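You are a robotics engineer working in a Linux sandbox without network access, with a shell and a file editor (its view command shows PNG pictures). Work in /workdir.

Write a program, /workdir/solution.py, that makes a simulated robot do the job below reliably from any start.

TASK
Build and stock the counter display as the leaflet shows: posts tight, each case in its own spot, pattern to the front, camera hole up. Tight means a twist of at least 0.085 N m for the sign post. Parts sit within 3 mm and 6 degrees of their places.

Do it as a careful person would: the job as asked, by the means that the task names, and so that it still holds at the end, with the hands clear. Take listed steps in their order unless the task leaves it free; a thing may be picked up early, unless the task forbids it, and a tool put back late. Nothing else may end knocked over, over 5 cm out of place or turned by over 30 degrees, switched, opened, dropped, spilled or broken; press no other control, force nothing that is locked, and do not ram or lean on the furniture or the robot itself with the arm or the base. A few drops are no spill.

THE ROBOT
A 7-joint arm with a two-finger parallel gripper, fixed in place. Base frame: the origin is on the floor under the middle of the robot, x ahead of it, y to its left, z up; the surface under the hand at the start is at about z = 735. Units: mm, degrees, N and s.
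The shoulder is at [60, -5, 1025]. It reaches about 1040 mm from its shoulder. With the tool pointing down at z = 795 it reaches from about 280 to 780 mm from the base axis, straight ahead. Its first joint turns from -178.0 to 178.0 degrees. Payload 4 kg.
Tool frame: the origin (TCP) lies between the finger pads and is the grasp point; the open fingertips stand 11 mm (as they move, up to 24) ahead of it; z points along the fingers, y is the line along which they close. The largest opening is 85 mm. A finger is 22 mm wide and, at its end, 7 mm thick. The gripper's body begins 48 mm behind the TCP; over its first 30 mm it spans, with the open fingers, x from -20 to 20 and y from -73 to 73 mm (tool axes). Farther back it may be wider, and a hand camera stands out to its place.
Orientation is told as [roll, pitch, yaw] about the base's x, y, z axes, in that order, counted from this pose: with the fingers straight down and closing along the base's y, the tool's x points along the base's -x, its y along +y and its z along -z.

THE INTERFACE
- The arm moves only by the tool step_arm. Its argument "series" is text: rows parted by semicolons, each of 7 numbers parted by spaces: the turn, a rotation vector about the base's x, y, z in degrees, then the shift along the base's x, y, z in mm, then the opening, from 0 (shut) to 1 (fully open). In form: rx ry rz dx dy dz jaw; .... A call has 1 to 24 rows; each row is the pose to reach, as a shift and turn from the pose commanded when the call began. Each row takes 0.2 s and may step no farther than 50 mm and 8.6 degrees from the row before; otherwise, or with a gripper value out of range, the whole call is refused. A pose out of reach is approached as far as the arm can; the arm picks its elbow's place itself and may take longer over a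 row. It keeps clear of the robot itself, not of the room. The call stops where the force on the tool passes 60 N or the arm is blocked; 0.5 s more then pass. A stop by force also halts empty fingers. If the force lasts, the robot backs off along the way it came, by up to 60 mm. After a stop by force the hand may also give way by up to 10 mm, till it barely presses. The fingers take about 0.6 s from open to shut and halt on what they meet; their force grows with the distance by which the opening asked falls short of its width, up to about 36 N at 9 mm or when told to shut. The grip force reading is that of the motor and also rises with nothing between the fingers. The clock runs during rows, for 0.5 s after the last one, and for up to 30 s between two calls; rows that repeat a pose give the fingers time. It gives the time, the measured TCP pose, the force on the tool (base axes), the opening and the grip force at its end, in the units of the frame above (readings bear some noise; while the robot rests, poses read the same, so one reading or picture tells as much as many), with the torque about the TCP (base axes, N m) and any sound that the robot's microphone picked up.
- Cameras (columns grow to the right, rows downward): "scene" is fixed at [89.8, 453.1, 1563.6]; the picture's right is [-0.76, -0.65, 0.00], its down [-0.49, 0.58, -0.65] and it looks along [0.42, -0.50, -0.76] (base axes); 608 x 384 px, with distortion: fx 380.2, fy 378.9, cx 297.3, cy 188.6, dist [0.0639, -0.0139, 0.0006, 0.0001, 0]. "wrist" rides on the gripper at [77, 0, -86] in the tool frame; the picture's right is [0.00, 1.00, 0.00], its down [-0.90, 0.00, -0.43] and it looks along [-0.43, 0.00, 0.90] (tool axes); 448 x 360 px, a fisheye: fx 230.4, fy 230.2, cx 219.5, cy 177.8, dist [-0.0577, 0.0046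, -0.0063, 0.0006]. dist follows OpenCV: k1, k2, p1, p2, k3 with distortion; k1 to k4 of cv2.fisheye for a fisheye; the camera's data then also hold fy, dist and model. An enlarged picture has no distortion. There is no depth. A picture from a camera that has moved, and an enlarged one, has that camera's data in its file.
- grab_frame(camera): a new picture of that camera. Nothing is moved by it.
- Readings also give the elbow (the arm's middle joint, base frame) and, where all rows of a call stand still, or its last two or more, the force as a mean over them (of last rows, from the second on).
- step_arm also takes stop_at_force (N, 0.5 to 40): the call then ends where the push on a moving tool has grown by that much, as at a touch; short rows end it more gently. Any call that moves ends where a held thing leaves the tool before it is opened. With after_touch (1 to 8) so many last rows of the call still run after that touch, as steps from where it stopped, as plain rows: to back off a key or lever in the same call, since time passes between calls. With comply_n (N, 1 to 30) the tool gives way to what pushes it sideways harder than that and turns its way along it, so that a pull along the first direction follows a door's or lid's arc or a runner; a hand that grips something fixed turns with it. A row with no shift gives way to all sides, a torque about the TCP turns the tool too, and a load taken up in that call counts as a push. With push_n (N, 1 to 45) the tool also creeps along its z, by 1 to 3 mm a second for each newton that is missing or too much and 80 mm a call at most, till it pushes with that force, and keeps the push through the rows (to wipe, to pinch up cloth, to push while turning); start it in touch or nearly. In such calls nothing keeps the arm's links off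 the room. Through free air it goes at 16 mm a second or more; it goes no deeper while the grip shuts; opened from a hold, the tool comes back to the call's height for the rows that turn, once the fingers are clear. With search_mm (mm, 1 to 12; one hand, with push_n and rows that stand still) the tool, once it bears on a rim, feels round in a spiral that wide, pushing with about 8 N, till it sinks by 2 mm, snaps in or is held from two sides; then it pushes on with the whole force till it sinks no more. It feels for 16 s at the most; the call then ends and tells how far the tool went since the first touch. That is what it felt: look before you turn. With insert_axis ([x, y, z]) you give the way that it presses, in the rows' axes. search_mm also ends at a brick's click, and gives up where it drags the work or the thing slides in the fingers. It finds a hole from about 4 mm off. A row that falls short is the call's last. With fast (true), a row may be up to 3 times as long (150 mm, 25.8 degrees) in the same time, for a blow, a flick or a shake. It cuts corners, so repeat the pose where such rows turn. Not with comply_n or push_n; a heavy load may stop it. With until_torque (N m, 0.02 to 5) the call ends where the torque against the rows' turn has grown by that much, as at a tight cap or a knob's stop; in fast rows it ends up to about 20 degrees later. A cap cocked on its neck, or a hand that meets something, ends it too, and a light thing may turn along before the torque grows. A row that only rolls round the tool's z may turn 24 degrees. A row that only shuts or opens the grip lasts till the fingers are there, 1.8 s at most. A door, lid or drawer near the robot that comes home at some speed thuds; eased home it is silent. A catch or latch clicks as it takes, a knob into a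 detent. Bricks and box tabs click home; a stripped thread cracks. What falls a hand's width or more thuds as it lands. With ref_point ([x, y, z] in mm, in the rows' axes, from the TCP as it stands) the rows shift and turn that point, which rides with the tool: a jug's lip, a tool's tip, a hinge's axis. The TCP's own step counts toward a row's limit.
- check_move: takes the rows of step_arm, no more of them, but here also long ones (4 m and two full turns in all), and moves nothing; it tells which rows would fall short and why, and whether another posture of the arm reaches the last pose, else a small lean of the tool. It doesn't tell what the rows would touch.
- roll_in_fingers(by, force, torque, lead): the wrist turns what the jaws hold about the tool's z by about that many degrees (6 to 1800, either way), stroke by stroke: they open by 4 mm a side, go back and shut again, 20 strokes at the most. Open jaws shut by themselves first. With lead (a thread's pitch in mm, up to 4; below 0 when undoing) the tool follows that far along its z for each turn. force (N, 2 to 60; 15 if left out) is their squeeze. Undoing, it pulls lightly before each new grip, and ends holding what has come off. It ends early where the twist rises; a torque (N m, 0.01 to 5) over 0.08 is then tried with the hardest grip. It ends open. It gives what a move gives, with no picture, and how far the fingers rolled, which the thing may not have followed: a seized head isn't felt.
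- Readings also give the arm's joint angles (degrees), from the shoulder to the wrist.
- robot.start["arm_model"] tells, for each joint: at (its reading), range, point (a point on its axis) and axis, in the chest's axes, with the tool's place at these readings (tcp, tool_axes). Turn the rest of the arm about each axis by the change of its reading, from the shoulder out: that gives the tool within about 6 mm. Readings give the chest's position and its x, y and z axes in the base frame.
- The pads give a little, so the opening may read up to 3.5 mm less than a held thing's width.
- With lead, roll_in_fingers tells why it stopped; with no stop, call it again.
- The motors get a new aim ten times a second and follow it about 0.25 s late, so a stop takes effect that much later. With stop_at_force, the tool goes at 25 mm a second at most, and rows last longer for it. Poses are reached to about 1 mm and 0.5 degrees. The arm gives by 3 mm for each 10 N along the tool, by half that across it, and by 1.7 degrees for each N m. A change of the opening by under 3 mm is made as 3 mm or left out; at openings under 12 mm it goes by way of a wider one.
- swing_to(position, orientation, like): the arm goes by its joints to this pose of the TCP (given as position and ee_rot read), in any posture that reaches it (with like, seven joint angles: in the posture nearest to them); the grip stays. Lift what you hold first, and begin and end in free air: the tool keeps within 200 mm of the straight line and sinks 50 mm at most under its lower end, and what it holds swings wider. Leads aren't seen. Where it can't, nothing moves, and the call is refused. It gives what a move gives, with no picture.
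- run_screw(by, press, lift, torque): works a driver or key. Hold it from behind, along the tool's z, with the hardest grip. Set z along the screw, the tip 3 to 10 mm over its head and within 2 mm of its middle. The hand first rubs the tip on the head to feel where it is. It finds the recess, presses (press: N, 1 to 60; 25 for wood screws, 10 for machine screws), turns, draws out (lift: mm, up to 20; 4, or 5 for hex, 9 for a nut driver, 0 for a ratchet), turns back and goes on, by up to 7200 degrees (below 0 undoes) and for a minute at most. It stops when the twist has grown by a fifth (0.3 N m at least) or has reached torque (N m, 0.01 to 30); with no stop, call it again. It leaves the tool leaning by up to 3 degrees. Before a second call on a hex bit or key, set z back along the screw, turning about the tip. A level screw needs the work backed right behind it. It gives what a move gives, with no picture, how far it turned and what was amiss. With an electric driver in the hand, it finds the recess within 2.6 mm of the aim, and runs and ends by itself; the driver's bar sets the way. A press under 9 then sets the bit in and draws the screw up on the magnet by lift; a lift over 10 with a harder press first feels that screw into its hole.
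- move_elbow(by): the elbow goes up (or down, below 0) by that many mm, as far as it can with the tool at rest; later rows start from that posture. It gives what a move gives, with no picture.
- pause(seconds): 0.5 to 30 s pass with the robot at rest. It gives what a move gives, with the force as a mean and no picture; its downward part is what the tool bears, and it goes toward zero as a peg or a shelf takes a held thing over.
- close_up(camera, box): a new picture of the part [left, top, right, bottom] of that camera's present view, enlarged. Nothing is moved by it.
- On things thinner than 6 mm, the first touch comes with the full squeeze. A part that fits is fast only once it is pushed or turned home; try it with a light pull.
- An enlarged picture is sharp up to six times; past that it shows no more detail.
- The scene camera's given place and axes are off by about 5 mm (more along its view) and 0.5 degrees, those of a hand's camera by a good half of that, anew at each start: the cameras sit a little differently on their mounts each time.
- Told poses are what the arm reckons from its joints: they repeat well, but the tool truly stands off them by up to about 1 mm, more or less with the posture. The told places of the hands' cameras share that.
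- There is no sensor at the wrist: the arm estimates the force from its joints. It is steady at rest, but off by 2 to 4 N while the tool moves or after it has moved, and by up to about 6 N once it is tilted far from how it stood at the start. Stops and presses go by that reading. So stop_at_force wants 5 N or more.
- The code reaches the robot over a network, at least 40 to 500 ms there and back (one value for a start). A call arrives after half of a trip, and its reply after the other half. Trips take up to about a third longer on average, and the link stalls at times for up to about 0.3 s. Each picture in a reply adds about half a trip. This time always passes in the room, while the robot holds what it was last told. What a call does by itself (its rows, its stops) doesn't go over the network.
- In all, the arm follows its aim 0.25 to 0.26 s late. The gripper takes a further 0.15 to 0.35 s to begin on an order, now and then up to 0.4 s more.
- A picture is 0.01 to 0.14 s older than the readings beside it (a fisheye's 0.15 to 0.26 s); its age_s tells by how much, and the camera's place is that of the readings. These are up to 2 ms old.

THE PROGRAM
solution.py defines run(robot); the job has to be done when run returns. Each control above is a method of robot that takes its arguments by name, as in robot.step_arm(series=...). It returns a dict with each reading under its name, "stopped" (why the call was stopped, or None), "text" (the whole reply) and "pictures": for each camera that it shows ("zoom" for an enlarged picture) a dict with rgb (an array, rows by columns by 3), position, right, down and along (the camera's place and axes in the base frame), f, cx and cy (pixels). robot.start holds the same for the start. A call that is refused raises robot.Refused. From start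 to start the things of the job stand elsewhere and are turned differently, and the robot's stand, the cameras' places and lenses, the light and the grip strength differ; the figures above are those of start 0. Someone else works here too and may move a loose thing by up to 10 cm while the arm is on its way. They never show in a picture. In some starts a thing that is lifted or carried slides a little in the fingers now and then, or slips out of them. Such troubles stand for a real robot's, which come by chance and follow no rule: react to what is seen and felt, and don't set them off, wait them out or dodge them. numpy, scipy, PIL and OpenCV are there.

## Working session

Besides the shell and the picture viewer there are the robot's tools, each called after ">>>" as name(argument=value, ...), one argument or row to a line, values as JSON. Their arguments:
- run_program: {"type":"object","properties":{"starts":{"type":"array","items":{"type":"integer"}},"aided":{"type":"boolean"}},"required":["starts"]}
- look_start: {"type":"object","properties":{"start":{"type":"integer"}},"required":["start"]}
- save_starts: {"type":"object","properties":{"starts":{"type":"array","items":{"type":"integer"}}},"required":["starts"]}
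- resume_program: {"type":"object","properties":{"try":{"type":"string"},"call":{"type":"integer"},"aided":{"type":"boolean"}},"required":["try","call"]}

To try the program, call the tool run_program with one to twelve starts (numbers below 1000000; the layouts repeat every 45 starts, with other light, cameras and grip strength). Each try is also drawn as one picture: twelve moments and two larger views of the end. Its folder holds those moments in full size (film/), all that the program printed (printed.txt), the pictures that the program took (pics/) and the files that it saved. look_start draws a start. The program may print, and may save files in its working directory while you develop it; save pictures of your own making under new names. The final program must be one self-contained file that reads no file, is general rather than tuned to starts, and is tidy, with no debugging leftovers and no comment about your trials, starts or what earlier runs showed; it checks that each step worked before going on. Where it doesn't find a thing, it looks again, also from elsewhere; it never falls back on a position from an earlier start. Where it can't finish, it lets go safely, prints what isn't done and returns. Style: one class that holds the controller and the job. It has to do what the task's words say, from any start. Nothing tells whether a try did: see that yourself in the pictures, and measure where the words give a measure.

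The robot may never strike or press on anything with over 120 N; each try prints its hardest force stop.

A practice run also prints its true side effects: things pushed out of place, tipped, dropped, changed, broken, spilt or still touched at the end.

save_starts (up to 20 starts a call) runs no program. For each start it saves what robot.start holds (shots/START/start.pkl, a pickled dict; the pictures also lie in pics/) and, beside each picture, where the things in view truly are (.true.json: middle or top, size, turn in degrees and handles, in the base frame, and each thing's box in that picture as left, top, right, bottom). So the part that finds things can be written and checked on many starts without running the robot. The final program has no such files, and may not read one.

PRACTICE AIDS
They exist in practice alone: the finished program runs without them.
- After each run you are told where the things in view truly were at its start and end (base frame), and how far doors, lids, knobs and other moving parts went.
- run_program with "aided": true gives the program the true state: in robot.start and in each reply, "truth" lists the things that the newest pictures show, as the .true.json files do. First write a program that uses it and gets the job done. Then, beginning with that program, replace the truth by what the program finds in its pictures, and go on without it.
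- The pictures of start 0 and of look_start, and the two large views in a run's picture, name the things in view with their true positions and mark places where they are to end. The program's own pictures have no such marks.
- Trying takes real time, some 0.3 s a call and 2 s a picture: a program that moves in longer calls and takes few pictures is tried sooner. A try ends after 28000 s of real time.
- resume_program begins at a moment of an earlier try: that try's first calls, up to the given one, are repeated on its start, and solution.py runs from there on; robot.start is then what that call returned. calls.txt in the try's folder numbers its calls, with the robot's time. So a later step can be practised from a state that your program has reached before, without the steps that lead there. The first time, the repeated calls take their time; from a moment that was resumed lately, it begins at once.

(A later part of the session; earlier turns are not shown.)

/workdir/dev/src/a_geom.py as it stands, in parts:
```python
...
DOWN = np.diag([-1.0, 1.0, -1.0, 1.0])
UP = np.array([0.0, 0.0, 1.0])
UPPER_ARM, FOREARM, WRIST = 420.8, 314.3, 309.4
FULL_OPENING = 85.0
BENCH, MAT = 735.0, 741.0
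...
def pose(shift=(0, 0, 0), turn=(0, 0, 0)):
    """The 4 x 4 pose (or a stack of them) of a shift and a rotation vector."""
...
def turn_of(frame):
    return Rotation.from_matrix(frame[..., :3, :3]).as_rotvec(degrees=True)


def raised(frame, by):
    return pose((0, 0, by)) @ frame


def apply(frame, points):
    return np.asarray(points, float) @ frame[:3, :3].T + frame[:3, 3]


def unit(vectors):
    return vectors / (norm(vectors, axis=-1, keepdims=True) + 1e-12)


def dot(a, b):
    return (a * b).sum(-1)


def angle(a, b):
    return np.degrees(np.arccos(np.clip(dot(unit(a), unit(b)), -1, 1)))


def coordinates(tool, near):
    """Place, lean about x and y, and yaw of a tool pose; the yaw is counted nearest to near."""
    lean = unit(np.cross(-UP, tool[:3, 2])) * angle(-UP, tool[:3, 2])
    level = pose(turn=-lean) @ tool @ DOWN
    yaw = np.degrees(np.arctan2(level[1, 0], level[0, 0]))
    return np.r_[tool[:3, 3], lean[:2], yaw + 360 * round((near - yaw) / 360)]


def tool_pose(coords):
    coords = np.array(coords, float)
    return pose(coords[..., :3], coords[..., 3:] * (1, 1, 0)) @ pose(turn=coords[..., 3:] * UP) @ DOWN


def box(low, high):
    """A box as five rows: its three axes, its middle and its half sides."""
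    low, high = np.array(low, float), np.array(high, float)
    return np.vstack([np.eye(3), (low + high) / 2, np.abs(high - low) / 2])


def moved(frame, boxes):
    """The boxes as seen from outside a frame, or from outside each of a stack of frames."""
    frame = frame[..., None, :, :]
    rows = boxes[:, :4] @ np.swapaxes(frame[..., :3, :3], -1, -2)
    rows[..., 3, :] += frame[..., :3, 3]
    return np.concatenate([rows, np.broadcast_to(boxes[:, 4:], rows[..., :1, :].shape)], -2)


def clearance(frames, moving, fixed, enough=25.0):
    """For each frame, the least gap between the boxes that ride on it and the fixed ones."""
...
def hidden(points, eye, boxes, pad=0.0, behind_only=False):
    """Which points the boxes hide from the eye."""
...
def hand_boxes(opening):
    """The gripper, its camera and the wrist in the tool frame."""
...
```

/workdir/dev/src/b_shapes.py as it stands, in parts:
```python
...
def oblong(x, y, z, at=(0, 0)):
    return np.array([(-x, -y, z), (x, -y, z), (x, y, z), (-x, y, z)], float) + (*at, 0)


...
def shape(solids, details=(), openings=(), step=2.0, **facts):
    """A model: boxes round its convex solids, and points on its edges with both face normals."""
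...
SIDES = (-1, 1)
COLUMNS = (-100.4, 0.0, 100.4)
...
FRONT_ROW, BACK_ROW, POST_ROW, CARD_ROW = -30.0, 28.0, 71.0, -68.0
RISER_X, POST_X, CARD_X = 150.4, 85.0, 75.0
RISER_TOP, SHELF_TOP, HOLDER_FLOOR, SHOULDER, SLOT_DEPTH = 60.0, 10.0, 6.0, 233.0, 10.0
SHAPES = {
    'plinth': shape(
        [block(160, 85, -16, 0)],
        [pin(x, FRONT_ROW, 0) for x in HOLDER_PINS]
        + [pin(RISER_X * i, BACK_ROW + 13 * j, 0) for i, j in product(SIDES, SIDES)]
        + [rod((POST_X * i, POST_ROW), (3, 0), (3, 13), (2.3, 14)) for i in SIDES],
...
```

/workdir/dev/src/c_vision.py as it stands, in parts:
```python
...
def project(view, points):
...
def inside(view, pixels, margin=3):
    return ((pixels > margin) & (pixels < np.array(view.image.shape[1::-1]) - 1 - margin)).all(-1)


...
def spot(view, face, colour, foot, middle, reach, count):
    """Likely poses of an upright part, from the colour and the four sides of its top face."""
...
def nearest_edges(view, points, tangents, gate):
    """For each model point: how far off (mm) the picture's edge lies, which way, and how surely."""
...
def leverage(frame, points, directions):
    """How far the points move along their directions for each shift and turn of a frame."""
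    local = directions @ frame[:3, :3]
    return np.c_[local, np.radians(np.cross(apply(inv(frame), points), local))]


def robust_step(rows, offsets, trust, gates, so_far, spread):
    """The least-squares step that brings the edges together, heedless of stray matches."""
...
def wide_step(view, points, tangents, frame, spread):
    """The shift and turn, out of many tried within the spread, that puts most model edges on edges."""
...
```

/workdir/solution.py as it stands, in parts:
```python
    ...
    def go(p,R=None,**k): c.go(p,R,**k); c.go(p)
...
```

```bash
cd /workdir/dev/src && cat > d_job.py <<'E'
# ---------------------------------------------------------------- the job

def handling(depth, entry, turns=(0, 180), yaws=(0, 180), offsets=(0,), leans=(0,), cants=(0,), shorts=(0.4,),
             pick_cants=(0,), squeeze=12.0):
    """How a kind of part may be held and set down.

    depth: how far the fingertips reach below its top. entry: how far above its seat it meets its pins or slot.
    turns: the ways round in which it fits. yaws, offsets, leans: of the hand on the part.
    cants, shorts: how far it may be tipped, and how far above its seat it may be, when it is let go.
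    """
    return SimpleNamespace(**locals())


def both_ways(*values):
    return (0, *values, *(-value for value in values))


HANDLING = {
    'post': handling(30, 14, turns=range(0, 360, 15), yaws=range(0, 360, 30)),
    'riser': handling(20, 7, yaws=(0, 90, 180, 270)),
    'shelf': handling(8.3, 7, offsets=both_ways(12, 24), leans=both_ways(6), pick_cants=both_ways(3, 6)),
    'holder': handling(13, 7, offsets=both_ways(12, 24), leans=both_ways(7, 14), cants=both_ways(4, 8, 10, 12)),
    'sign': handling(22, 24, turns=(0,)),
    'case': handling(14, 20, turns=(0,), offsets=both_ways(10, 20), leans=both_ways(7, 14),
                     cants=both_ways(2, 3.5, 5), shorts=(1, 5)),
    'card': handling(16, SLOT_DEPTH, turns=(0,), yaws=(90, 270), leans=both_ways(17, 22, 28, 36, 44),
                     cants=both_ways(3, 6), shorts=(1.5,), squeeze=2.0),
}


def leaflet():
    """The leaflet's steps: kind, colour, seat on the plinth, and the earlier steps whose parts carry it."""
    steps = []

    def add(kind, colour, place, on=(), yaw=0):
        steps.append(SimpleNamespace(kind=kind, colour=colour, seat=pose(place, yaw * UP), on=list(on), part=None))
        return steps[-1]

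    deck = RISER_TOP + SHELF_TOP
    posts = [add('post', None, (POST_X * side, POST_ROW, 0)) for side in SIDES]
    risers = [add('riser', 'white', (RISER_X * side, BACK_ROW, 0), yaw=90) for side in SIDES]
    shelf = add('shelf', 'wood', (0, BACK_ROW, RISER_TOP), risers)
    back = [add('holder', 'purple', (x, BACK_ROW, deck), [shelf]) for x in COLUMNS]
    front = [add('holder', 'purple', (x, FRONT_ROW, 0)) for x in COLUMNS]
    add('sign', 'purple', (0, POST_ROW, SHOULDER), posts)
    for holder, colour in zip(back + front, CASE_COLOURS):
        add('case', colour, holder.seat[:3, 3] + HOLDER_FLOOR * UP, [holder])
    for side, colour in zip(SIDES, ('yellow', 'red')):
        add('card', colour, (CARD_X * side, CARD_ROW, -SLOT_DEPTH))
    return steps


CASE_COLOURS = ('teal', 'orange', 'yellow', 'white', 'blue', 'green')
# What the tray holds, on its own pins and in its own slots.
TRAY = [('post', None, pose((-80, 60, 0))), ('post', None, pose((-20, 60, 0))),
        ('sign', 'purple', pose((60, 0, 0), -90 * UP)),
        ('card', 'yellow', pose((-55, -75, -SLOT_DEPTH))), ('card', 'red', pose((-55, -25, -SLOT_DEPTH)))]
LOOSE = {'shelf': ('wood', 1), 'riser': ('white', 2), 'holder': ('purple', 6)}
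SURVEY_LEVEL = 1100.0
GOOD_FIT = 0.55


E
cat > e_class.py <<'E'
class DisplayBuilder:
    """The controller and the job. A step that goes wrong raises RuntimeError and is tried again."""

    def __init__(self, robot):
        self.robot = robot
        self.reading = robot.start
        self.opening = FULL_OPENING
        self.steps = leaflet()
        self.parts = []
        self.plinth = self.tray = self.held = None
        self.grip = np.eye(4)
        self.keep_out = [box((-1500, -1500, 0), (1500, 1500, MAT))]
        points = np.array(robot.start['arm_model']['point'])
        self.shoulder = robot.start['chest position'] + np.r_[points[0, :2], points[1, 2]] @ robot.start['chest axes']
        self.keep_out.append(box(self.shoulder - (50, 50, 400), self.shoulder + 50))
        self.mount_error = np.eye(4)
        self.lens = self.as_view(robot.start['pictures']['wrist'])
        self.mount = inv(self.tool) @ self.lens.camera

    # ------------------------------------------------------------ the arm

    @property
    def tool(self):
        turn = Rotation.from_euler('xyz', self.reading['ee_rot'], degrees=True).as_rotvec(degrees=True)
        return pose(self.reading['position'], turn) @ DOWN

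    def bearing(self, points):
        offset = points - self.shoulder
        return np.degrees(np.arctan2(offset[..., 1], offset[..., 0]))

    def posture(self, tools):
        """Joint angles with the elbow up, and the strain: 0 for an easy pose, over 1 for one out of reach."""
        pointing = tools[..., :3, 2]
        wrist = tools[..., :3, 3] - WRIST * pointing
        line, reach = unit(wrist - self.shoulder), norm(wrist - self.shoulder, axis=-1, keepdims=True)
        out = np.clip((UPPER_ARM ** 2 - FOREARM ** 2 + reach ** 2) / (2 * reach), -UPPER_ARM, UPPER_ARM)
        upper = out * line + np.sqrt(UPPER_ARM ** 2 - out ** 2) * unit(UP - line * line[..., 2:])
        fore = wrist - self.shoulder - upper
        bend = angle(fore, pointing)
        roll = np.degrees(np.arctan2(dot(fore, tools[..., :3, 1]), dot(fore, tools[..., :3, 0])))
        pitch = angle(upper, UP) * np.sign(dot(upper[..., :2], line[..., :2]))
        joints = np.stack([self.bearing(wrist), pitch, 0 * bend, angle(upper, fore), 0 * bend, bend, roll], -1)
        reach = reach[..., 0]
        strain = np.max([(258 - reach) / 20, (reach - 700) / 28, (bend - 104) / 10, (np.abs(roll) - 155) / 18], 0)
        return joints, np.maximum(strain, 0)

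    def unwound(self, tool, roll=None):
        """A tool pose's coordinates, with the yaw counted as the last joint has to turn for it."""
        joints = self.posture(tool)[0]
        return coordinates(tool, joints[0] + 180 + (joints[6] if roll is None else roll))

    def here(self):
        return self.unwound(self.tool, self.reading['joint angles'][6])

    def command(self, name, **arguments):
        try:
            self.reading = getattr(self.robot, name)(**arguments)
        except self.robot.Refused as refusal:
            raise RuntimeError(f'{name} was refused: {refusal}') from None
        return self.reading['stopped']

    def send(self, shifts, turns, **options):
        rows = [(*turn, *shift, self.opening / FULL_OPENING) for shift, turn in zip(shifts, turns)]
        return self.command('step_arm', series=';'.join(' '.join(f'{v:.3f}' for v in row) for row in rows), **options)

    def follow(self, start, goal, pace, **options):
        """Goes straight from one set of coordinates to another, at about pace mm a row. Tells what stopped it."""
        rows = max(norm((goal - start)[:3]) / pace, norm((goal - start)[3:]) / min(5.0, 0.4 * pace))
        legs = int(rows / 21) + 1
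        share = np.linspace(0, 1, int(rows / legs) + 2)
        if not options:
            share = share ** 2 * (3 - 2 * share)
        for leg in range(legs):
            tools = tool_pose(start + np.outer((leg + np.r_[share, 1, 1]) / legs, goal - start))
            stop = self.send(tools[1:, :3, 3] - tools[0, :3, 3], turn_of(tools[1:] @ inv(tools[0])), **options)
            if stop:
                return stop
        return None

    def slide(self, goal, pace=8.0, **options):
        """A short straight move. Tells what stopped it."""
        start = self.here()
        return self.follow(start, coordinates(goal, start[5]), pace, **options)

    def move(self, goal, pace=8.0):
        """A short straight move that nothing should stop."""
        stop = self.slide(goal, pace)
        if stop:
            raise RuntimeError(f'a move was stopped: {stop}')

    def trim(self, goal):
        """Moves to a pose and works off what the joints' friction leaves."""
        for _ in range(4):
            self.move(goal)
            if norm((self.tool - goal)[:2, 3]) < 0.3 and norm(turn_of(self.tool @ inv(goal))) < 0.25:
                break

    def set_jaws(self, opening):
        self.opening = float(np.clip(opening, 0, FULL_OPENING))
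        self.send(np.zeros((2, 3)), np.zeros((2, 3)))

    # ------------------------------------------------------------ routes

    def obstacles(self, *but):
        boxes = [moved(part.pose, part.shape.boxes) for part in self.parts
                 if not any(part is other for other in but)]
        return np.concatenate([self.keep_out, *boxes])

    def load(self):
        """The boxes that ride on the tool."""
        hand = hand_boxes(self.reading['grip_width'])
        return hand if self.held is None else np.concatenate([hand, moved(self.grip, self.held.shape.boxes)])

    def routes(self, start, goal):
        """Ways from start to goal: up, across (perhaps by way of the display's front) and down."""
        ways = [[start, goal]]
        detours = [] if self.plinth is None else apply(self.plinth.pose, list(product((-260, 0, 260), (-110, -190), [0])))
        for rise in (0, 25, 50, 90, 140, 200, 270, 350):
            levels = [(start[2] + rise, goal[2] + rise), (max(start[2], goal[2]) + rise,) * 2]
            for leave, arrive in levels:
                a, b = np.r_[start[:2], leave, start[3:]], np.r_[goal[:2], arrive, goal[3:]]
                ways.append([start, a, b, goal])
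                for place, share in product([a, b, *detours], (0, 0.5, 1)):
                    ways.append([start, a, np.r_[place[:2], max(leave, arrive), (a + share * (b - a))[3:]], b, goal])
        for way in map(np.array, ways):
            way = way[np.r_[True, norm(np.diff(way, axis=0), axis=1) > 1e-6]]
            yield norm(np.diff(way, axis=0) * (1, 1, 1, 3, 3, 1), axis=1), way

    def best_route(self, start, goal):
        load, obstacles = self.load(), self.obstacles(self.held)
        ends = tool_pose([start, goal])
        least_gap = min(4.0, clearance(ends, load, obstacles).min() - 0.5)
        most_strain = max(1.0, self.posture(ends)[1].max() + 0.05)
        best, best_cost = None, np.inf
        for lengths, way in sorted(self.routes(start, goal), key=lambda route: route[0].sum() + 25 * len(route[0])):
            cost = lengths.sum() + 25 * len(lengths)
            if cost >= best_cost:
                break
            tools = tool_pose(np.vstack([np.linspace(a, b, int(length / 10) + 2)
                                         for a, b, length in zip(way, way[1:], lengths)]))
            strain = self.posture(tools)[1]
            if strain.max() > most_strain:
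                continue
            gaps = clearance(tools, load, obstacles)
            cost += 0.15 * ((25 - gaps) ** 2).sum() + 15 * (strain ** 2).sum()
            if gaps.min() >= least_gap and cost < best_cost:
                best, best_cost = way, cost
        return best

    def travel(self, goal):
        """Goes to a pose by a route that keeps the hand and what it holds clear of the bench."""
        start, goal = self.here(), self.unwound(goal)
        if norm(goal - start) < 0.3:
            return
        way = self.best_route(start, goal)
        if way is None:
            raise RuntimeError('there is no free route')
        for corner in way[1:]:
            stop = self.follow(coordinates(self.tool, start[5]), corner, 30.0 if self.held is None else 18.0)
            if stop:
                raise RuntimeError(f'the way was stopped: {stop}')
            start = corner
            if abs(self.reading['joint angles'][2]) > 30 and abs(self.reading['joint angles'][6]) < 140:
                self.command('move_elbow', by=150)

    def raise_elbow(self):
        """Rises over the bench and takes up the posture that the planning assumes."""
        self.move(raised(self.tool, max(0.0, SURVEY_LEVEL + 20 - self.tool[2, 3])), 25.0)
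        bearing = float(self.bearing(self.tool[:3, 3]))
        goal = tool_pose(np.r_[apply(pose(self.shoulder, bearing * UP), (400, 0, 0))[:2], SURVEY_LEVEL + 20,
                               0, 0, bearing + 180])
        self.command('swing_to', position=goal[:3, 3].tolist(), orientation=[0.0, 0.0, (bearing + 360) % 360 - 180],
                     like=self.posture(goal)[0].tolist())

    # ------------------------------------------------------------ looking

    def as_view(self, picture):
        left, _, right = np.linalg.svd(np.c_[picture['right'], picture['down'], picture['along']])
        told = pose(picture['position'])
        told[:3, :3] = left @ right
        return SimpleNamespace(
            told=told, camera=told @ self.mount_error, centre=np.array([picture['cx'], picture['cy']]),
            focal=np.array([picture['f'], picture.get('fy', picture['f'])]),
            dist=np.array(picture['dist']) if picture.get('model') == 'fisheye' else None,
            image=cv2.GaussianBlur(np.asarray(picture['rgb'], np.float32), (0, 0), 0.7),
            hand=moved(self.tool, hand_boxes(self.reading['grip_width'])))

    def wide_view(self):
        return self.as_view(self.robot.grab_frame(camera='wrist')['pictures']['wrist'])

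    def close_view(self, points, margin=10):
        """A close-up that takes in the points."""
        self.lens.camera = self.tool @ self.mount @ self.mount_error
        pixels = project(self.lens, points)
        size = np.array(self.lens.image.shape[1::-1])
        half = np.clip(np.ptp(np.clip(pixels, 0, size), axis=0).max() / 2 + margin, 38, 125)
        middle = np.clip((pixels.min(0) + pixels.max(0)) / 2, half + 1, size - half - 1)
        frame = np.r_[middle - half, middle + half].astype(int).tolist()
        return self.as_view(self.robot.close_up(camera='wrist', box=frame)['pictures']['zoom'])

    def vantage(self, point, distance, used=(), lowest=0.0, subject=None):
        """A free pose nearby from which the camera looks down on a point, away from the used poses."""
        eye_in_tool, obstacles = self.mount[:3, 3], self.obstacles(self.held)
        options = []
        for yaw, lean, slant, stretch in product(range(0, 360, 30), ((0, 0), (20, 0), (-20, 0), (0, 20), (0, -20)),
                                                 (8, 22), (1, 1.3, 1.7)):
            tool = tool_pose((0, 0, 0, *lean, yaw))
            sight = pose(turn=(0, -slant, 0))[:3, 2] * distance * stretch
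            tool[:3, 3] = point - tool[:3, :3] @ (eye_in_tool + sight)
            options.append((tool, 0.6 * norm(lean) + 40 * (stretch - 1)))
        tools, costs = map(np.array, zip(*options))
        joints, strain = self.posture(tools)
        eyes = (tools @ self.mount)[:, :3, 3]
        costs += 0.08 * np.abs(joints[:, 6] - self.reading['joint angles'][6]) + 0.3 * angle(eyes - point, UP)
        costs += 30 * strain ** 2 + 1e3 * (strain > 0.8) + 1e3 * (tools[:, 2, 3] < lowest)
        costs += 1e3 * (clearance(tools, self.load(), obstacles) < 20)
        costs += 60 * hidden(eyes, point + 5 * UP, self.obstacles(self.held, subject), 4.0)
        for other in used:
            costs += np.maximum(30 - angle(eyes - point, (other @ self.mount)[:3, 3] - point), 0) * 3
        if costs.min() >= 1e3:
            raise RuntimeError('there is no place to look from')
        return tools[costs.argmin()]

    def outline(self, view, members, change):
        """Points, tangents and weights of the members' edges that the view shows."""
        eye, found = view.camera[:3, 3], []
        for part in members:
            frame, edges = change @ part.pose, part.shape.edges
            sight = unit(apply(inv(frame), eye) - edges[:, 0])
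            one, other, fold = dot(sight, edges[:, 2]), dot(sight, edges[:, 3]), dot(edges[:, 2], edges[:, 3])
            edges = edges[np.where((fold < 0.8) | (fold > 0.99999), np.maximum(one, other) > 0.07, one * other < 0)]
            points = apply(frame, edges[:, 0])
            shown = inside(view, project(view, points), 5) & ~hidden(points, eye, view.hand, 1.0)
            shown &= ~hidden(points, eye, moved(frame, part.shape.boxes), -0.2, True)
            shown &= ~hidden(points, eye, self.obstacles(*members)[2:], -1.0) if len(self.parts) > len(members) else True
            others = [moved(change @ p.pose, p.shape.boxes) for p in members if p is not part]
            if others:
                shown &= ~hidden(points, eye, np.concatenate(others), -0.5)
            found.append(np.c_[points, edges[:, 1] @ frame[:3, :3].T, np.full(len(points), part.shape.step / 15)][shown])
        found = np.vstack(found)
        stride = len(found) // 700 + 1
        return found[::stride, :3], found[::stride, 3:6], found[::stride, 6] * stride

    def fit(self, views, members, spread, frame=None, search=True):
        """The move that lays the members' edges on the views, and the share of the edges that it found."""
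        frame = members[0].pose if frame is None else frame
        spread, total = np.array(spread, float), np.zeros(6)
        if search:
            points, tangents, _ = self.outline(views[0], members, np.eye(4))
            if len(points) > 12:
                total = wide_step(views[0], points, tangents, frame, spread)
        change = frame @ pose(total[:3], total[3:]) @ inv(frame)
        outlines = [(view, inv(change), *self.outline(view, members, change)) for view in views]
        outlines = [outline for outline in outlines if len(outline[2]) > 12]
        if not outlines:
            return np.eye(4), 0.0
        for gate in (1.6, 1.0, 0.7, 0.5, 0.5):
            matches = []
            for view, back, points, tangents, weights in outlines:
                points, tangents = apply(change @ back, points), tangents @ (change @ back)[:3, :3].T
                offsets, directions, trust, gates = nearest_edges(view, points, tangents, gate)
                matches.append((leverage(change @ frame, points, directions), offsets, trust * weights, gates))
            rows, offsets, trust, gates = map(np.concatenate, zip(*matches))
            total += robust_step(rows, offsets, trust, gates, total, spread)
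            change = frame @ pose(total[:3], total[3:]) @ inv(frame)
        return change, float(np.mean((trust > 0) & (np.abs(offsets) < 0.8 * gates)))

    def family(self, part):
        """The part and all that it carries."""
        return [part] + [member for other in self.parts if other.carrier is part for member in self.family(other)]

    def shift(self, part, change):
        for member in self.family(part):
            member.pose = change @ member.pose

    def measure(self, part, views, spread, whole=False, **options):
        """Brings a part's pose up to date from the views, if they show it."""
        change, share = self.fit(views, self.family(part) if whole else [part], spread, **options)
        if share >= GOOD_FIT:
            self.shift(part, change)
        return share >= GOOD_FIT

    # ------------------------------------------------------------ finding things

    @staticmethod
    def new_part(kind, colour, place, carrier=None):
        return SimpleNamespace(kind=kind, colour=colour, shape=SHAPES[kind], pose=place, carrier=carrier, placed=False)

    def scan(self, view, kind, colour, foot, middle, reach, count, turns=(0,)):
        """The parts of a kind that a view shows round a place, the surest first."""
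        found = []
        for guess in spot(view, SHAPES[kind].face, colour, foot, middle, reach, count):
            part = self.new_part(kind, colour, guess)
            known = [other for other in self.parts if other.kind == kind and norm((other.pose - guess)[:2, 3]) < 17]
            if known:
                continue
            fits = []
            for turn in turns:
                part.pose = guess @ pose(turn=turn * UP)
                change, share = self.fit([view], [part], (3, 3, 3, 0.7, 0.7, 2.5))
                fits.append((share, change @ part.pose))
            share, part.pose = max(fits, key=lambda fit: fit[0])
            if share >= GOOD_FIT:
                found.append((share, part))
        return [part for _, part in sorted(found, key=lambda item: -item[0])]

E
cat > harness.py <<'E'


# ================================================================ development harness
import os, pickle, time, json, traceback
np.set_printoptions(precision=2, suppress=True, linewidth=200)


class Counted:
    def __init__(self, robot, n=0):
        self._r, self.n, self.start, self.Refused = robot, n, robot.start, robot.Refused
        self.truth = robot.start.get('truth')

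    def __getattr__(self, name):
        def call(**k):
            self.n += 1
            r = getattr(self._r, name)(**k)
            if r.get('truth'): self.truth = r['truth']
            if r.get('stopped'): print('   [%d] %s stopped: %s' % (self.n, name, r['stopped']), r.get('position'), r.get('contact_force'))
            if 'sound' in r.get('text', ''): print('   [%d]' % self.n, [l for l in r['text'].split('\n') if 'sound' in l])
            return r
        return call


def six(T):
    return np.r_[T[:3, 3], turn_of(T)]


def overlay(self, view, members, change, name):
    im = cv2.resize(np.clip(view.image, 0, 255).astype(np.uint8)[:, :, ::-1], None, fx=2, fy=2, interpolation=cv2.INTER_CUBIC)
    P, T, _ = self.outline(view, members, change)
    if len(P) > 3:
        off, _, trust, gates = nearest_edges(view, P, T, 0.5)
        for u, ok in zip(project(view, P), (trust > 0) & (np.abs(off) < 0.8 * gates)):
            cv2.circle(im, tuple(int(round(((a + .5) * 2 - .5) * 16)) for a in u), 14, (0, 255, 0) if ok else (0, 0, 255), -1, cv2.LINE_AA, 4)
    os.makedirs('ov', exist_ok=True)
    cv2.imwrite('ov/' + name + '.jpg', im)


class Dev(DisplayBuilder):
    draw = True
    nfit = 0

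    def fit(self, views, members, spread, frame=None, search=True):
        f = members[0].pose if frame is None else frame
        change, share = super().fit(views, members, spread, frame, search)
        self.nfit += 1
        n = getattr(self.robot, 'n', 0)
        print('   [%d] fit#%d %s%s %.2f d=%s -> %s' % (n, self.nfit, members[0].kind, '+' * (len(members) > 1), share, six(inv(f) @ change @ f), six(change @ members[0].pose)))
        if self.draw:
            for k, v in enumerate(views): overlay(self, v, members, change, '%03d_%d_%s%d' % (n, self.nfit, members[0].kind, k))
        return change, share

    def save(self):
        d = {k: v for k, v in self.__dict__.items() if k != 'robot'}
        d['reading'] = {k: v for k, v in d['reading'].items() if k != 'pictures'}
        os.makedirs('st', exist_ok=True)
        pickle.dump(d, open('st/%d.pkl' % self.robot.n, 'wb'))
        print('== saved at call', self.robot.n, 'clock', self.reading['clock'], 'real %.0f' % (time.time() - T0), flush=True)

    @classmethod
    def restore(cls, robot, path):
        self = cls.__new__(cls)
        self.__dict__.update(pickle.load(open(path, 'rb')))
        self.robot = robot
        for p in self.parts: p.shape = SHAPES[p.kind]
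        return self


T0 = time.time()
E
cat > ../mk.sh <<'E'
#!/bin/sh
# usage: mk.sh main.py  -> solution.py
cd /workdir/dev/src
cat a_geom.py b_shapes.py c_vision.py d_job.py e_class.py f_*.py harness.py > ../lib.py 2>/dev/null
[ -n "$1" ] && cat ../lib.py $1 > /workdir/solution.py
python -c "import ast;ast.parse(open('/workdir/solution.py').read())"
E
chmod +x ../mk.sh; touch f_find.py
cat > main_collect.py <<'E'
def run(robot):
    b = Dev(Counted(robot)); log = []
    def keep(tag, v): log.append((tag, v.told, v.centre, v.focal, v.dist, v.image.astype(np.uint8), v.hand, b.robot.truth, b.reading['joint angles']))
    b.raise_elbow(); print(b.reading['joint angles'], b.posture(b.tool))
    v = b.wide_view(); keep('first', v)
    t = time.time()
    c = b.scan(v, 'plinth', 'wood', MAT + 16, b.tool[:3, 3], 450, 2, (0, 180)); print('scan', time.time() - t)
    b.plinth = c[0]; b.parts.append(c[0]); P = b.plinth.pose
    if P[:3, 1] @ (P[:3, 3] - b.shoulder) < 0: P = b.plinth.pose = P @ pose(turn=180 * UP); print('FLIPPED')
    for x in (0, 330, -330):
        pt = apply(P, (x, 0, 0))
        t = time.time(); T = b.vantage(pt, 430, lowest=1070); print('vantage', time.time() - t, coordinates(T, 180)); t = time.time()
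        b.travel(T); print('travel', time.time() - t, b.reading['joint angles'], b.posture(b.tool))
        keep('wide%d' % x, b.wide_view())
        for y in (-130, 140):
            keep('tile%d_%d' % (x, y), b.close_view(apply(P, oblong(175, 150, 0, (x, y))), 0))
    pickle.dump(log, open('log.pkl', 'wb'))
E
../mk.sh main_collect.py; cd ..; python -c "
import time;t=time.time()
import lib;print(time.time()-t,{k:len(v.edges) for k,v in lib.SHAPES.items()})
import pickle,numpy as np
from types import SimpleNamespace as S
for s in range(20):
    st=pickle.load(open(f'../shots/{s}/start.pkl','rb'))
    b=lib.Dev(S(start=st,n=s)); b.draw=False; t=time.time()
    c=b.scan(b.lens,'plinth','wood',757,b.tool[:3,3],450,2,(0,180)); print(s,len(c),round(time.time()-t,1))
"
```

```text
0.4054379463195801 {'plinth': 1771, 'tray': 554, 'post': 3104, 'riser': 629, 'shelf': 1469, 'holder': 388, 'sign': 1259, 'case': 1511, 'card': 290}
   [0] fit#1 plinth 0.74 d=[-0.73 -2.12 -0.53  0.39  0.2   0.1 ] -> [470.62 -97.83 756.47   0.15   0.47  90.1 ]
   [0] fit#2 plinth 0.94 d=[ 0.68  2.13 -0.51 -0.44 -0.15  0.08] -> [470.63 -97.78 756.49  -0.46   0.22 -89.92]
   [0] fit#3 plinth 0.60 d=[ 1.08 -0.43  2.07 -1.21 -0.3  -0.01] -> [378.93 -96.02 759.07  -0.71  -1.19  89.98]
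   [0] fit#4 plinth 0.61 d=[-1.19  0.69  2.58  0.92  0.31  0.01] -> [379.19 -95.91 759.58   0.97  -0.48 -89.99]
0 2 0.6
   [1] fit#1 plinth 0.75 d=[-3.14 -4.68 -1.82  0.99 -0.43 -0.38] -> [370.78 374.41 755.18   0.99   0.95 134.61]
   [1] fit#2 plinth 0.98 d=[ 3.88  5.46 -3.48 -0.73  0.19 -0.5 ] -> [371.86 374.43 753.52  -0.62   0.47 -45.5 ]
   [1] fit#3 plinth 0.61 d=[ 3.04  9.69  7.01  1.34 -0.08  1.43] -> [-129.2   819.59  764.01    1.31    0.43   43.93]
   [1] fit#4 plinth 0.57 d=[-3.45 -9.78  6.1  -0.64  0.01  1.5 ] -> [-128.95  819.94  763.1    -0.29    0.77 -136.  ]
1 2 0.5
   [2] fit#1 plinth 0.76 d=[ 1.05 -0.24  4.07  1.17 -0.3   0.09] -> [438.59 373.58 761.07   0.92   1.23 135.08]
   [2] fit#2 plinth 0.96 d=[-0.86  0.4   3.67 -1.04  0.31  0.18] -> [438.84 373.56 760.67  -0.86   0.71 -44.82]
   [2] fit#3 plinth 0.58 d=[ 1.39  0.81  3.4  -1.11 -0.18  0.08] -> [373.97 309.43 760.4   -0.33  -1.4  135.07]
   [2] fit#4 plinth 0.58 d=[-1.37 -0.79  3.29  1.01  0.15  0.09] -> [374.   309.43 760.29   1.02  -0.26 -44.91]
2 2 0.6
   [3] fit#1 plinth 0.74 d=[ 4.15  3.4   1.91 -0.31  0.68 -0.32] -> [ 479.   -175.15  758.91   -0.78    0.29   89.68]
   [3] fit#2 plinth 0.98 d=[-4.22 -3.47  1.8   0.43 -0.61 -0.31] -> [ 478.93 -175.08  758.8    -0.14   -0.82  -90.31]
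   [3] fit#3 plinth 0.58 d=[ 5.1   3.42 -6.66 -0.43  0.1  -0.11] -> [307.98 605.8  750.34  -0.42  -0.26  89.89]
   [3] fit#4 plinth 0.53 d=[ 0.5  -3.05  5.95  0.04  0.49 -0.16] -> [308.35 600.2  762.95   0.42   0.35 -90.16]
3 2 0.5
   [4] fit#1 plinth 0.73 d=[-0.56  1.7   0.45  0.83  0.27 -0.79] -> [441.02 313.99 757.45  -0.04   1.16 146.7 ]
   [4] fit#2 plinth 0.92 d=[ 1.15 -0.5  -0.75 -0.75 -0.06 -0.34] -> [442.16 314.69 756.25  -0.74   0.16 -32.84]
   [4] fit#3 plinth 0.56 d=[ 1.18  6.19  7.55  0.74 -0.05  2.39] -> [-46.96 774.31 764.55   0.73   0.23  44.89]
   [4] fit#4 plinth 0.61 d=[ -2.22 -10.2   -0.27  -1.4   -1.29   3.02] -> [ -48.9   777.97  756.73   -2.18    1.07 -134.46]
4 2 0.5
   [5] fit#1 plinth 0.71 d=[-0.57 -0.91  2.83  0.61  0.03 -0.18] -> [364.36 372.62 759.83   0.27   0.73 134.82]
   [5] fit#2 plinth 0.96 d=[ 0.74  1.    2.24 -0.42  0.17 -0.13] -> [364.54 372.56 759.24  -0.33   0.32 -45.13]
   [5] fit#3 plinth 0.61 d=[ 0.2   0.65  1.88 -2.6   1.02 -0.18] -> [299.08 308.42 758.88  -2.47  -2.56 134.78]
   [5] fit#4 plinth 0.59 d=[ 0.01 -0.59  1.64  2.65 -0.74 -0.19] -> [299.26 308.31 758.64   2.22  -1.74 -45.18]
5 2 0.5
   [6] fit#1 plinth 0.70 d=[-0.73 -1.22 -1.59  1.1  -0.54  0.13] -> [467.51 353.97 755.41   1.18   1.04 135.12]
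   [6] fit#2 plinth 0.97 d=[ 0.54  1.31 -1.96 -0.95  0.32  0.05] -> [467.44 354.17 755.04  -0.77   0.68 -44.94]
   [6] fit#3 plinth 0.58 d=[ 0.29  0.25 -4.09 -1.61  0.64  0.08] -> [402.11 290.02 752.91  -1.54  -1.59 135.06]
   [6] fit#4 plinth 0.61 d=[ 0.53  0.06 -3.94  2.55  0.21  0.  ] -> [402.9  289.66 753.06   2.5   -0.8  -44.99]
6 2 0.5
   [7] fit#1 plinth 0.69 d=[-3.55 -1.06 -4.86  0.55  0.39 -0.34] -> [ 474.66 -147.85  752.14    0.13    0.73   89.66]
   [7] fit#2 plinth 0.95 d=[ 3.62  1.04 -4.75 -0.52 -0.3  -0.32] -> [ 474.64 -147.92  752.25   -0.65    0.17  -90.32]
   [7] fit#3 plinth 0.49 d=[-0.2  -5.15  3.02  1.24  0.17 -2.4 ] -> [385.46 579.23 760.02   0.82   1.12  90.1 ]
   [7] fit#4 plinth 0.57 d=[ 0.34  6.35  4.12 -0.8   0.2  -3.05] -> [386.66 579.14 761.12  -0.49   0.77 -90.55]
7 2 0.5
   [8] fit#1 plinth 0.66 d=[ 0.35 -1.04 -0.92  0.67 -0.22 -0.01] -> [404.58 408.99 756.08   0.58   0.68 134.99]
   [8] fit#2 plinth 0.96 d=[-0.35  0.95 -0.82 -0.61  0.19 -0.04] -> [404.51 408.92 756.18  -0.51   0.42 -45.04]
   [8] fit#3 plinth 0.60 d=[ 3.06 -1.5   0.12  0.39  0.68 -2.72] -> [650.95 260.65 757.12   0.09   0.8   44.78]
   [8] fit#4 plinth 0.64 d=[-3.04  1.6  -0.18 -0.25 -0.56 -2.64] -> [ 651.01  260.56  756.82   -0.78    0.   -135.14]
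8 2 0.5
   [9] fit#1 plinth 0.66 d=[ 0.13 -2.2  -0.87  0.51 -0.11 -0.44] -> [481.    43.03 756.13   0.48   0.31  89.56]
   [9] fit#2 plinth 0.96 d=[-0.25  2.23 -0.66 -0.67 -0.05 -0.47] -> [481.03  43.15 756.34  -0.57   0.49 -90.47]
   [9] fit#3 plinth 0.62 d=[ 3.62  0.59 -3.89  0.26  0.85 -0.84] -> [ 548.42 -238.51  753.11    0.26    0.85   -0.84]
   [9] fit#4 plinth 0.60 d=[-3.64 -0.75 -4.02 -0.36 -1.   -0.8 ] -> [ 548.44 -238.35  752.98    1.57   -0.56  179.19]
9 2 0.5
   [10] fit#1 plinth 0.78 d=[ 2.57  0.95  0.46  0.77  0.41 -0.32] -> [472.06 337.59 757.46  -0.1    1.1  134.67]
   [10] fit#2 plinth 0.94 d=[-2.36 -0.66  0.07 -0.67 -0.41 -0.28] -> [472.41 337.65 757.07  -0.8   -0.12 -45.28]
   [10] fit#3 plinth 0.61 d=[-1.25  7.81 11.19  1.5  -0.34 -0.08] -> [ 46.   865.05 768.19   1.55   0.27  44.91]
   [10] fit#4 plinth 0.58 d=[-0.11 -8.39  8.89 -0.65  0.59 -0.17] -> [  46.55  866.42  765.89    0.37    1.06 -135.17]
10 2 0.5
   [11] fit#1 plinth 0.69 d=[-2.19 -1.03  1.34  0.65 -0.24  0.05] -> [426.33   3.41 758.34   0.7    0.32  90.05]
   [11] fit#2 plinth 0.93 d=[ 2.13  0.97  1.08 -0.42  0.17  0.05] -> [426.27   3.47 758.08  -0.19   0.47 -89.95]
   [11] fit#3 plinth 0.56 d=[-0.91 -0.55  2.5  -2.22  0.14  0.12] -> [335.85   1.69 759.5   -1.85  -1.63  90.11]
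   [11] fit#4 plinth 0.59 d=[ 1.14  0.91  3.16  2.12 -0.18  0.09] -> [336.21   1.46 760.16   1.53  -1.81 -89.9 ]
11 2 0.6
   [12] fit#1 plinth 0.71 d=[-0.39 -0.08 -1.01  0.47 -0.2  -0.09] -> [333.49 408.4  755.99   0.47   0.46 134.91]
   [12] fit#2 plinth 0.85 d=[ 0.26 -0.19 -0.81 -0.36  0.08 -0.09] -> [333.2  408.3  756.19  -0.31   0.22 -45.09]
   [12] fit#3 plinth 0.51 d=[-1.   -8.05  4.43  0.32 -0.37 -0.08] -> [493.   175.24 761.43   0.45  -0.23  44.92]
   [12] fit#4 plinth 0.56 d=[ 1.    8.02  4.38 -0.33  0.37 -0.1 ] -> [ 492.98  175.26  761.38    0.27    0.57 -135.1 ]
12 2 0.5
   [13] fit#1 plinth 0.66 d=[-2.2   0.73 -5.17 -0.22  0.49  0.38] -> [ 480.37 -100.1   751.83   -0.55    0.21   90.38]
   [13] fit#2 plinth 0.88 d=[ 2.2  -0.62 -5.17  0.11 -0.42  0.38] -> [ 480.48 -100.1   751.83   -0.24   -0.41  -89.62]
   [13] fit#3 plinth 0.77 d=[-7.55 -0.54 -2.02  0.12  0.04  2.32] -> [ 476.97 -451.08  754.98    0.07    0.13   89.82]
   [13] fit#4 plinth 0.76 d=[-5.59 -0.16 -4.59 -0.22 -0.03  2.16] -> [ 476.84 -437.92  752.41   -0.19    0.15  -90.34]
13 2 0.5
   [14] fit#1 plinth 0.70 d=[-1.95 -2.03 -1.53  0.11 -0.44  0.11] -> [478.91 280.71 755.47   0.58  -0.08 135.11]
   [14] fit#2 plinth 0.97 d=[ 1.95  2.21 -1.9  -0.09  0.4   0.08] -> [479.04 280.83 755.1    0.07   0.41 -44.92]
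   [14] fit#3 plinth 0.59 d=[-0.73  3.37 -0.35  0.72  0.43 -0.31] -> [410.6  214.11 756.65  -0.15   1.05 134.69]
   [14] fit#4 plinth 0.56 d=[ 0.7  -3.51  0.06 -0.83 -0.46 -0.3 ] -> [410.47 214.03 757.06  -0.97  -0.11 -45.3 ]
14 2 0.6
   [15] fit#1 plinth 0.70 d=[-0.58 -1.14 -4.49  0.08 -0.11  0.15] -> [ 425.24 -144.18  752.51    0.15   -0.02   90.15]
   [15] fit#2 plinth 0.96 d=[ 0.53  1.17 -4.35 -0.19  0.07  0.15] -> [ 425.27 -144.13  752.65   -0.09    0.21  -89.85]
   [15] fit#3 plinth 0.69 d=[ 4.    4.77  1.1   0.95  0.95 -0.41] -> [ 497.1  -420.83  758.1     0.95    0.95   -0.41]
   [15] fit#4 plinth 0.64 d=[-3.7  -3.96 -0.4  -0.65 -0.5  -0.23] -> [ 496.8  -421.64  756.6     0.79   -1.02  179.77]
15 2 0.6
   [16] fit#1 plinth 0.71 d=[ 0.74 -2.11  0.86  0.62  0.2  -0.6 ] -> [436.1  314.05 757.86   0.06   0.83 134.4 ]
   [16] fit#2 plinth 0.96 d=[-0.43  2.22 -0.13 -0.29  0.22 -0.44] -> [436.4  313.92 756.87  -0.19   0.32 -45.44]
   [16] fit#3 plinth 0.63 d=[ 1.95 -0.71 -0.57 -2.65  0.86 -0.62] -> [370.61 250.28 756.43  -2.3   -2.7  134.35]
   [16] fit#4 plinth 0.62 d=[-1.85  0.83 -0.69  2.53 -0.63 -0.62] -> [370.77 250.3  756.31   2.15  -1.59 -45.61]
16 2 0.5
   [17] fit#1 plinth 0.74 d=[ 0.02 -0.57 -0.39  0.09  1.12  0.04] -> [472.77 -99.58 756.61  -0.81   0.95  90.04]
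   [17] fit#2 plinth 0.93 d=[-0.1   0.5  -0.61  0.14 -1.    0.15] -> [472.7  -99.5  756.39  -0.68  -0.89 -89.84]
   [17] fit#3 plinth 0.43 d=[ 3.78  2.71  1.77 -0.93 -0.28 -0.16] -> [451.98 572.11 758.77  -0.93  -0.28  -0.16]
   [17] fit#4 plinth 0.48 d=[-2.92 -5.47 -3.8   0.82 -0.28  0.04] -> [ 451.12  574.87  753.2    -0.44   -1.29 -179.96]
17 1 0.6
   [18] fit#1 plinth 0.74 d=[-0.49 -1.52 -1.02  0.86 -0.13 -0.07] -> [436.21 378.15 755.98   0.57   0.94 134.93]
   [18] fit#2 plinth 0.97 d=[ 0.62  1.57 -1.27 -0.8   0.09 -0.11] -> [436.33 378.1  755.73  -0.73   0.4  -45.11]
   [18] fit#3 plinth 0.69 d=[-0.22 -0.8  -4.28 -2.56  0.27  0.04] -> [371.86 314.2  752.72  -1.57  -2.89 135.01]
   [18] fit#4 plinth 0.67 d=[ 0.34  1.52 -3.73  2.1  -0.11 -0.08] -> [372.46 314.63 753.27   1.94  -0.93 -45.07]
18 2 0.6
   [19] fit#1 plinth 0.63 d=[-0.64 -0.34  4.15  0.34 -0.37 -0.1 ] -> [400.05 340.18 761.15   0.6    0.22 134.9 ]
   [19] fit#2 plinth 0.87 d=[ 0.51  0.2   4.41 -0.47  0.22 -0.14] -> [399.87 340.18 761.41  -0.36   0.4  -45.14]
   [19] fit#3 plinth 0.52 d=[ 0.49  2.13  5.32 -0.62  0.73 -0.17] -> [333.87 275.6  762.32  -1.16  -0.37 134.83]
   [19] fit#4 plinth 0.50 d=[-0.4  -2.09  5.2   0.47 -0.51 -0.22] -> [333.97 275.57 762.2    0.25  -0.67 -45.22]
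19 1 0.6
```

>>> run_program(
  starts=[4,11,15],
  aided=true,
)

```text
start 4: the program crashed; ended at 3 s after 2 calls; force stops 0; side effects: none; picture: runs/008_start4/film.png
truly, at the start (base frame, mm): display plinth middle [444.0, 317.0, 756.0], turned -33.0 degrees; white riser middle [566.0, -40.0, 774.0], turned 56.0 degrees; white riser middle [483.0, -26.0, 774.0], turned 63.0 degrees; display shelf middle [329.0, 194.0, 749.0], turned -45.0 degrees; header sign middle [697.0, 60.0, 782.0], turned 45.0 degrees; yellow price card middle [562.0, 88.0, 770.0], turned -45.0 degrees; red offer card middle [598.0, 124.0, 770.0], turned -45.0 degrees; purple case holder middle [148.0, 354.0, 754.0], turned -45.0 degrees; teal wave phone case middle [158.0, 553.0, 822.0], turned -45.0 degrees; purple case holder middle [184.0, 389.0, 754.0], turned -45.0 degrees; orange dotted phone case middle [51.0, 447.0, 822.0], turned -45.0 degrees; purple case holder middle [219.0, 424.0, 754.0], turned -45.0 degrees; yellow star phone case middle [193.0, 589.0, 822.0], turned -45.0 degrees; purple case holder middle [255.0, 460.0, 754.0], turned -45.0 degrees; white heart phone case middle [87.0, 483.0, 822.0], turned -45.0 degrees; purple case holder middle [290.0, 495.0, 754.0], turned -45.0 degrees
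truly, at the end (base frame, mm): display plinth middle [444.0, 317.0, 756.0], turned -33.0 degrees; white riser middle [566.0, -40.0, 774.0], turned 56.0 degrees; white riser middle [483.0, -26.0, 774.0], turned 63.0 degrees; display shelf middle [329.0, 194.0, 749.0], turned -45.0 degrees; header sign middle [697.0, 60.0, 782.0], turned 45.0 degrees; yellow price card middle [562.0, 88.0, 770.0], turned -45.0 degrees; red offer card middle [598.0, 124.0, 770.0], turned -45.0 degrees; purple case holder middle [148.0, 354.0, 754.0], turned -45.0 degrees; teal wave phone case middle [158.0, 553.0, 822.0], turned -45.0 degrees; purple case holder middle [184.0, 389.0, 754.0], turned -45.0 degrees; orange dotted phone case middle [51.0, 447.0, 822.0], turned -45.0 degrees; purple case holder middle [219.0, 424.0, 754.0], turned -45.0 degrees; yellow star phone case middle [193.0, 589.0, 822.0], turned -45.0 degrees; purple case holder middle [255.0, 460.0, 754.0], turned -45.0 degrees; white heart phone case middle [87.0, 483.0, 822.0], turned -45.0 degrees; purple case holder middle [290.0, 495.0, 754.0], turned -45.0 degrees
Traceback (most recent call last):
  File "solution.py", line 822, in run
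    b.raise_elbow(); print(b.reading['joint angles'], b.posture(b.tool))
    ~~~~~~~~~~~~~^^
  File "solution.py", line 615, in raise_elbow
    self.command('swing_to', position=goal[:3, 3].tolist(), orientation=[0.0, 0.0, (bearing + 360) % 360 - 180],
    ~~~~~~~~~~~~^^^^^^^^^^^^^^^^^^^^^^^^^^^^^^^^^^^^^^^^^^^^^^^^^^^^^^^^^^^^^^^^^^^^^^^^^^^^^^^^^^^^^^^^^^^^^^^^
  File "solution.py", line 502, in command
    raise RuntimeError(f'{name} was refused: {refusal}') from None
RuntimeError: swing_to was refused: it found no way there; nothing moved

start 11: the program ran to its end; ended at 29 s after 17 calls; force stops 0; side effects: none; picture: runs/008_start11/film.png
truly, at the start (base frame, mm): display plinth middle [425.0, 5.0, 756.0], turned -90.0 degrees; white riser middle [238.0, -205.0, 774.0], turned -155.0 degrees; white riser middle [267.0, -271.0, 774.0], turned -67.0 degrees; display shelf middle [270.0, 5.0, 749.0], turned -90.0 degrees; header sign middle [435.0, -350.0, 782.0], turned 0.0 degrees; yellow price card middle [360.0, -235.0, 770.0], turned -90.0 degrees; red offer card middle [410.0, -235.0, 770.0], turned -90.0 degrees; purple case holder middle [255.0, 245.0, 754.0], turned -90.0 degrees; teal wave phone case middle [403.0, 380.0, 822.0], turned -90.0 degrees; purple case holder middle [305.0, 245.0, 754.0], turned -90.0 degrees; orange dotted phone case middle [253.0, 380.0, 822.0], turned -90.0 degrees; purple case holder middle [355.0, 245.0, 754.0], turned -90.0 degrees; yellow star phone case middle [453.0, 380.0, 822.0], turned -90.0 degrees; purple case holder middle [405.0, 245.0, 754.0], turned -90.0 degrees; white heart phone case middle [303.0, 380.0, 822.0], turned -90.0 degrees; purple case holder middle [497.0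, 272.0, 754.0], turned 157.0 degrees
truly, at the end (base frame, mm): display plinth middle [425.0, 5.0, 756.0], turned -90.0 degrees; white riser middle [238.0, -205.0, 774.0], turned -155.0 degrees; white riser middle [267.0, -271.0, 774.0], turned -67.0 degrees; display shelf middle [270.0, 5.0, 749.0], turned -90.0 degrees; header sign middle [435.0, -350.0, 782.0], turned 0.0 degrees; yellow price card middle [360.0, -235.0, 770.0], turned -90.0 degrees; red offer card middle [410.0, -235.0, 770.0], turned -90.0 degrees; purple case holder middle [255.0, 245.0, 754.0], turned -90.0 degrees; teal wave phone case middle [403.0, 380.0, 822.0], turned -90.0 degrees; purple case holder middle [305.0, 245.0, 754.0], turned -90.0 degrees; orange dotted phone case middle [253.0, 380.0, 822.0], turned -90.0 degrees; purple case holder middle [355.0, 245.0, 754.0], turned -90.0 degrees; yellow star phone case middle [453.0, 380.0, 822.0], turned -90.0 degrees; purple case holder middle [405.0, 245.0, 754.0], turned -90.0 degrees; white heart phone case middle [303.0, 380.0, 822.0], turned -90.0 degrees; purple case holder middle [497.0, 272.0, 754.0], turned 157.0 degrees
[-37.0, 11.6, 0.4, 79.6, -0.3, 88.6, 0.2] (array([-37.23,  11.63,   0.  ,  79.62,   0.  ,  88.65,  -0.06]), np.float64(0.0))
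   [3] fit#1 plinth 0.70 d=[ 0.51  0.37 -2.13  0.23  0.11 -0.05] -> [426.53   5.71 754.87   0.09   0.27  89.95]
   [3] fit#2 plinth 0.91 d=[-0.46 -0.33 -2.12 -0.4  -0.19  0.01] -> [426.57   5.66 754.88  -0.46   0.16 -89.99]
   [3] fit#3 plinth 0.44 d=[ 1.17 -4.81  3.87 -0.47  0.27 -4.07] -> [-215.08  -63.54  760.87   -0.43   -0.69  170.93]
   [3] fit#4 plinth 0.39 d=[-3.31 -0.03  4.8   0.75 -0.73  2.53] -> [-217.63  -68.19  761.8     0.72   -0.76   -2.47]
scan 0.6996471881866455
vantage 0.016190767288208008 [ 410.26    5.74 1094.66    0.     -0.    180.  ]
travel 0.6400864124298096 [-14.1, 6.1, -16.9, 91.4, 2.0, 82.7, -2.6] (array([ 1.09,  5.41,  0.  , 91.95,  0.  , 82.65, -0.71]), np.float64(0.0))
vantage 0.016311168670654297 [ 412.56 -316.11 1095.76    0.     -0.    150.  ]
travel 0.6610715389251709 [-39.8, 22.3, 3.7, 69.3, -1.5, 88.7, 13.3] (array([-42.01,  22.37,   0.  ,  69.22,   0.  ,  88.62,  12.01]), np.float64(0.0))
vantage 0.01673269271850586 [ 418.27  321.58 1093.55    0.     -0.    240.  ]
travel 1.6051087379455566 [27.2, 25.5, -25.1, 67.4, 10.7, 89.3, 9.5] (array([42.03, 23.35,  0.  , 68.08,  0.  , 88.54, 17.76]), np.float64(0.0))

start 15: the program ran to its end; ended at 24 s after 16 calls; force stops 0; side effects: none; picture: runs/008_start15/film.png
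truly, at the start (base frame, mm): display plinth middle [425.0, -145.0, 756.0], turned -90.0 degrees; white riser middle [295.0, -385.0, 774.0], turned -176.0 degrees; white riser middle [279.0, -513.0, 774.0], turned 135.0 degrees; display shelf middle [294.0, -152.0, 749.0], turned -91.0 degrees; header sign middle [435.0, -500.0, 782.0], turned 0.0 degrees; yellow price card middle [360.0, -385.0, 770.0], turned -90.0 degrees; red offer card middle [410.0, -385.0, 770.0], turned -90.0 degrees; purple case holder middle [255.0, 95.0, 754.0], turned -90.0 degrees; teal wave phone case middle [403.0, 230.0, 822.0], turned -90.0 degrees; purple case holder middle [305.0, 95.0, 754.0], turned -90.0 degrees; orange dotted phone case middle [253.0, 230.0, 822.0], turned -90.0 degrees; purple case holder middle [355.0, 95.0, 754.0], turned -90.0 degrees; yellow star phone case middle [453.0, 230.0, 822.0], turned -90.0 degrees; purple case holder middle [405.0, 95.0, 754.0], turned -90.0 degrees; white heart phone case middle [303.0, 230.0, 822.0], turned -90.0 degrees; purple case holder middle [505.0, 112.0, 754.0], turned -161.0 degrees
truly, at the end (base frame, mm): display plinth middle [425.0, -145.0, 756.0], turned -90.0 degrees; white riser middle [295.0, -385.0, 774.0], turned -176.0 degrees; white riser middle [279.0, -513.0, 774.0], turned 135.0 degrees; display shelf middle [294.0, -152.0, 749.0], turned -91.0 degrees; header sign middle [435.0, -500.0, 782.0], turned 0.0 degrees; yellow price card middle [360.0, -385.0, 770.0], turned -90.0 degrees; red offer card middle [410.0, -385.0, 770.0], turned -90.0 degrees; purple case holder middle [255.0, 95.0, 754.0], turned -90.0 degrees; teal wave phone case middle [403.0, 230.0, 822.0], turned -90.0 degrees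; purple case holder middle [305.0, 95.0, 754.0], turned -90.0 degrees; orange dotted phone case middle [253.0, 230.0, 822.0], turned -90.0 degrees; purple case holder middle [355.0, 95.0, 754.0], turned -90.0 degrees; yellow star phone case middle [453.0, 230.0, 822.0], turned -90.0 degrees; purple case holder middle [405.0, 95.0, 754.0], turned -90.0 degrees; white heart phone case middle [303.0, 230.0, 822.0], turned -90.0 degrees; purple case holder middle [505.0, 112.0, 754.0], turned -161.0 degrees
[-17.7, 11.8, 3.1, 79.5, -0.5, 88.9, 0.5] (array([-19.87,  11.83,   0.  ,  79.42,   0.  ,  88.85,  -0.34]), np.float64(0.0))
   [3] fit#1 plinth 0.70 d=[ 1.94  2.25 -4.71 -0.52 -0.07  0.16] -> [ 424.75 -146.46  752.29   -0.36   -0.46   90.16]
   [3] fit#2 plinth 0.94 d=[-1.98 -2.15 -4.76  0.3   0.05  0.17] -> [ 424.85 -146.42  752.24    0.27   -0.19  -89.83]
   [3] fit#3 plinth 0.74 d=[ 6.18 -9.07  3.21  0.53  1.12 -0.42] -> [  55.18 -220.47  760.21    0.53    1.12   -0.42]
   [3] fit#4 plinth 0.60 d=[-5.64  9.    2.6  -0.48 -1.18 -0.39] -> [  54.64 -220.4   759.6     1.85   -0.75  179.6 ]
scan 0.7015676498413086
vantage 0.01676177978515625 [ 410.86 -137.94 1091.35    0.     -0.    150.  ]
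travel 0.4164762496948242 [-18.0, 8.7, 4.5, 88.7, -0.8, 82.6, -7.1] (array([-21.54,   8.83,   0.  ,  88.52,   0.  ,  82.64,  -8.04]), np.float64(0.0))
vantage 0.01630258560180664 [ 417.94 -462.08 1091.07    0.     -0.    120.  ]
travel 0.5601818561553955 [-47.4, 41.1, 15.1, 38.5, -10.2, 101.3, -3.3] (array([-52.3 ,  41.04,   0.  ,  38.16,   0.  , 100.79,  -7.92]), np.float64(0.0))
vantage 0.017467975616455078 [ 409.55  175.71 1091.63    0.     -0.    210.  ]
travel 1.0892791748046875 [9.5, 11.9, -21.6, 85.6, 4.6, 83.1, -1.4] (array([26.84, 10.73,  0.  , 86.12,  0.  , 82.95,  3.03]), np.float64(0.0))
```

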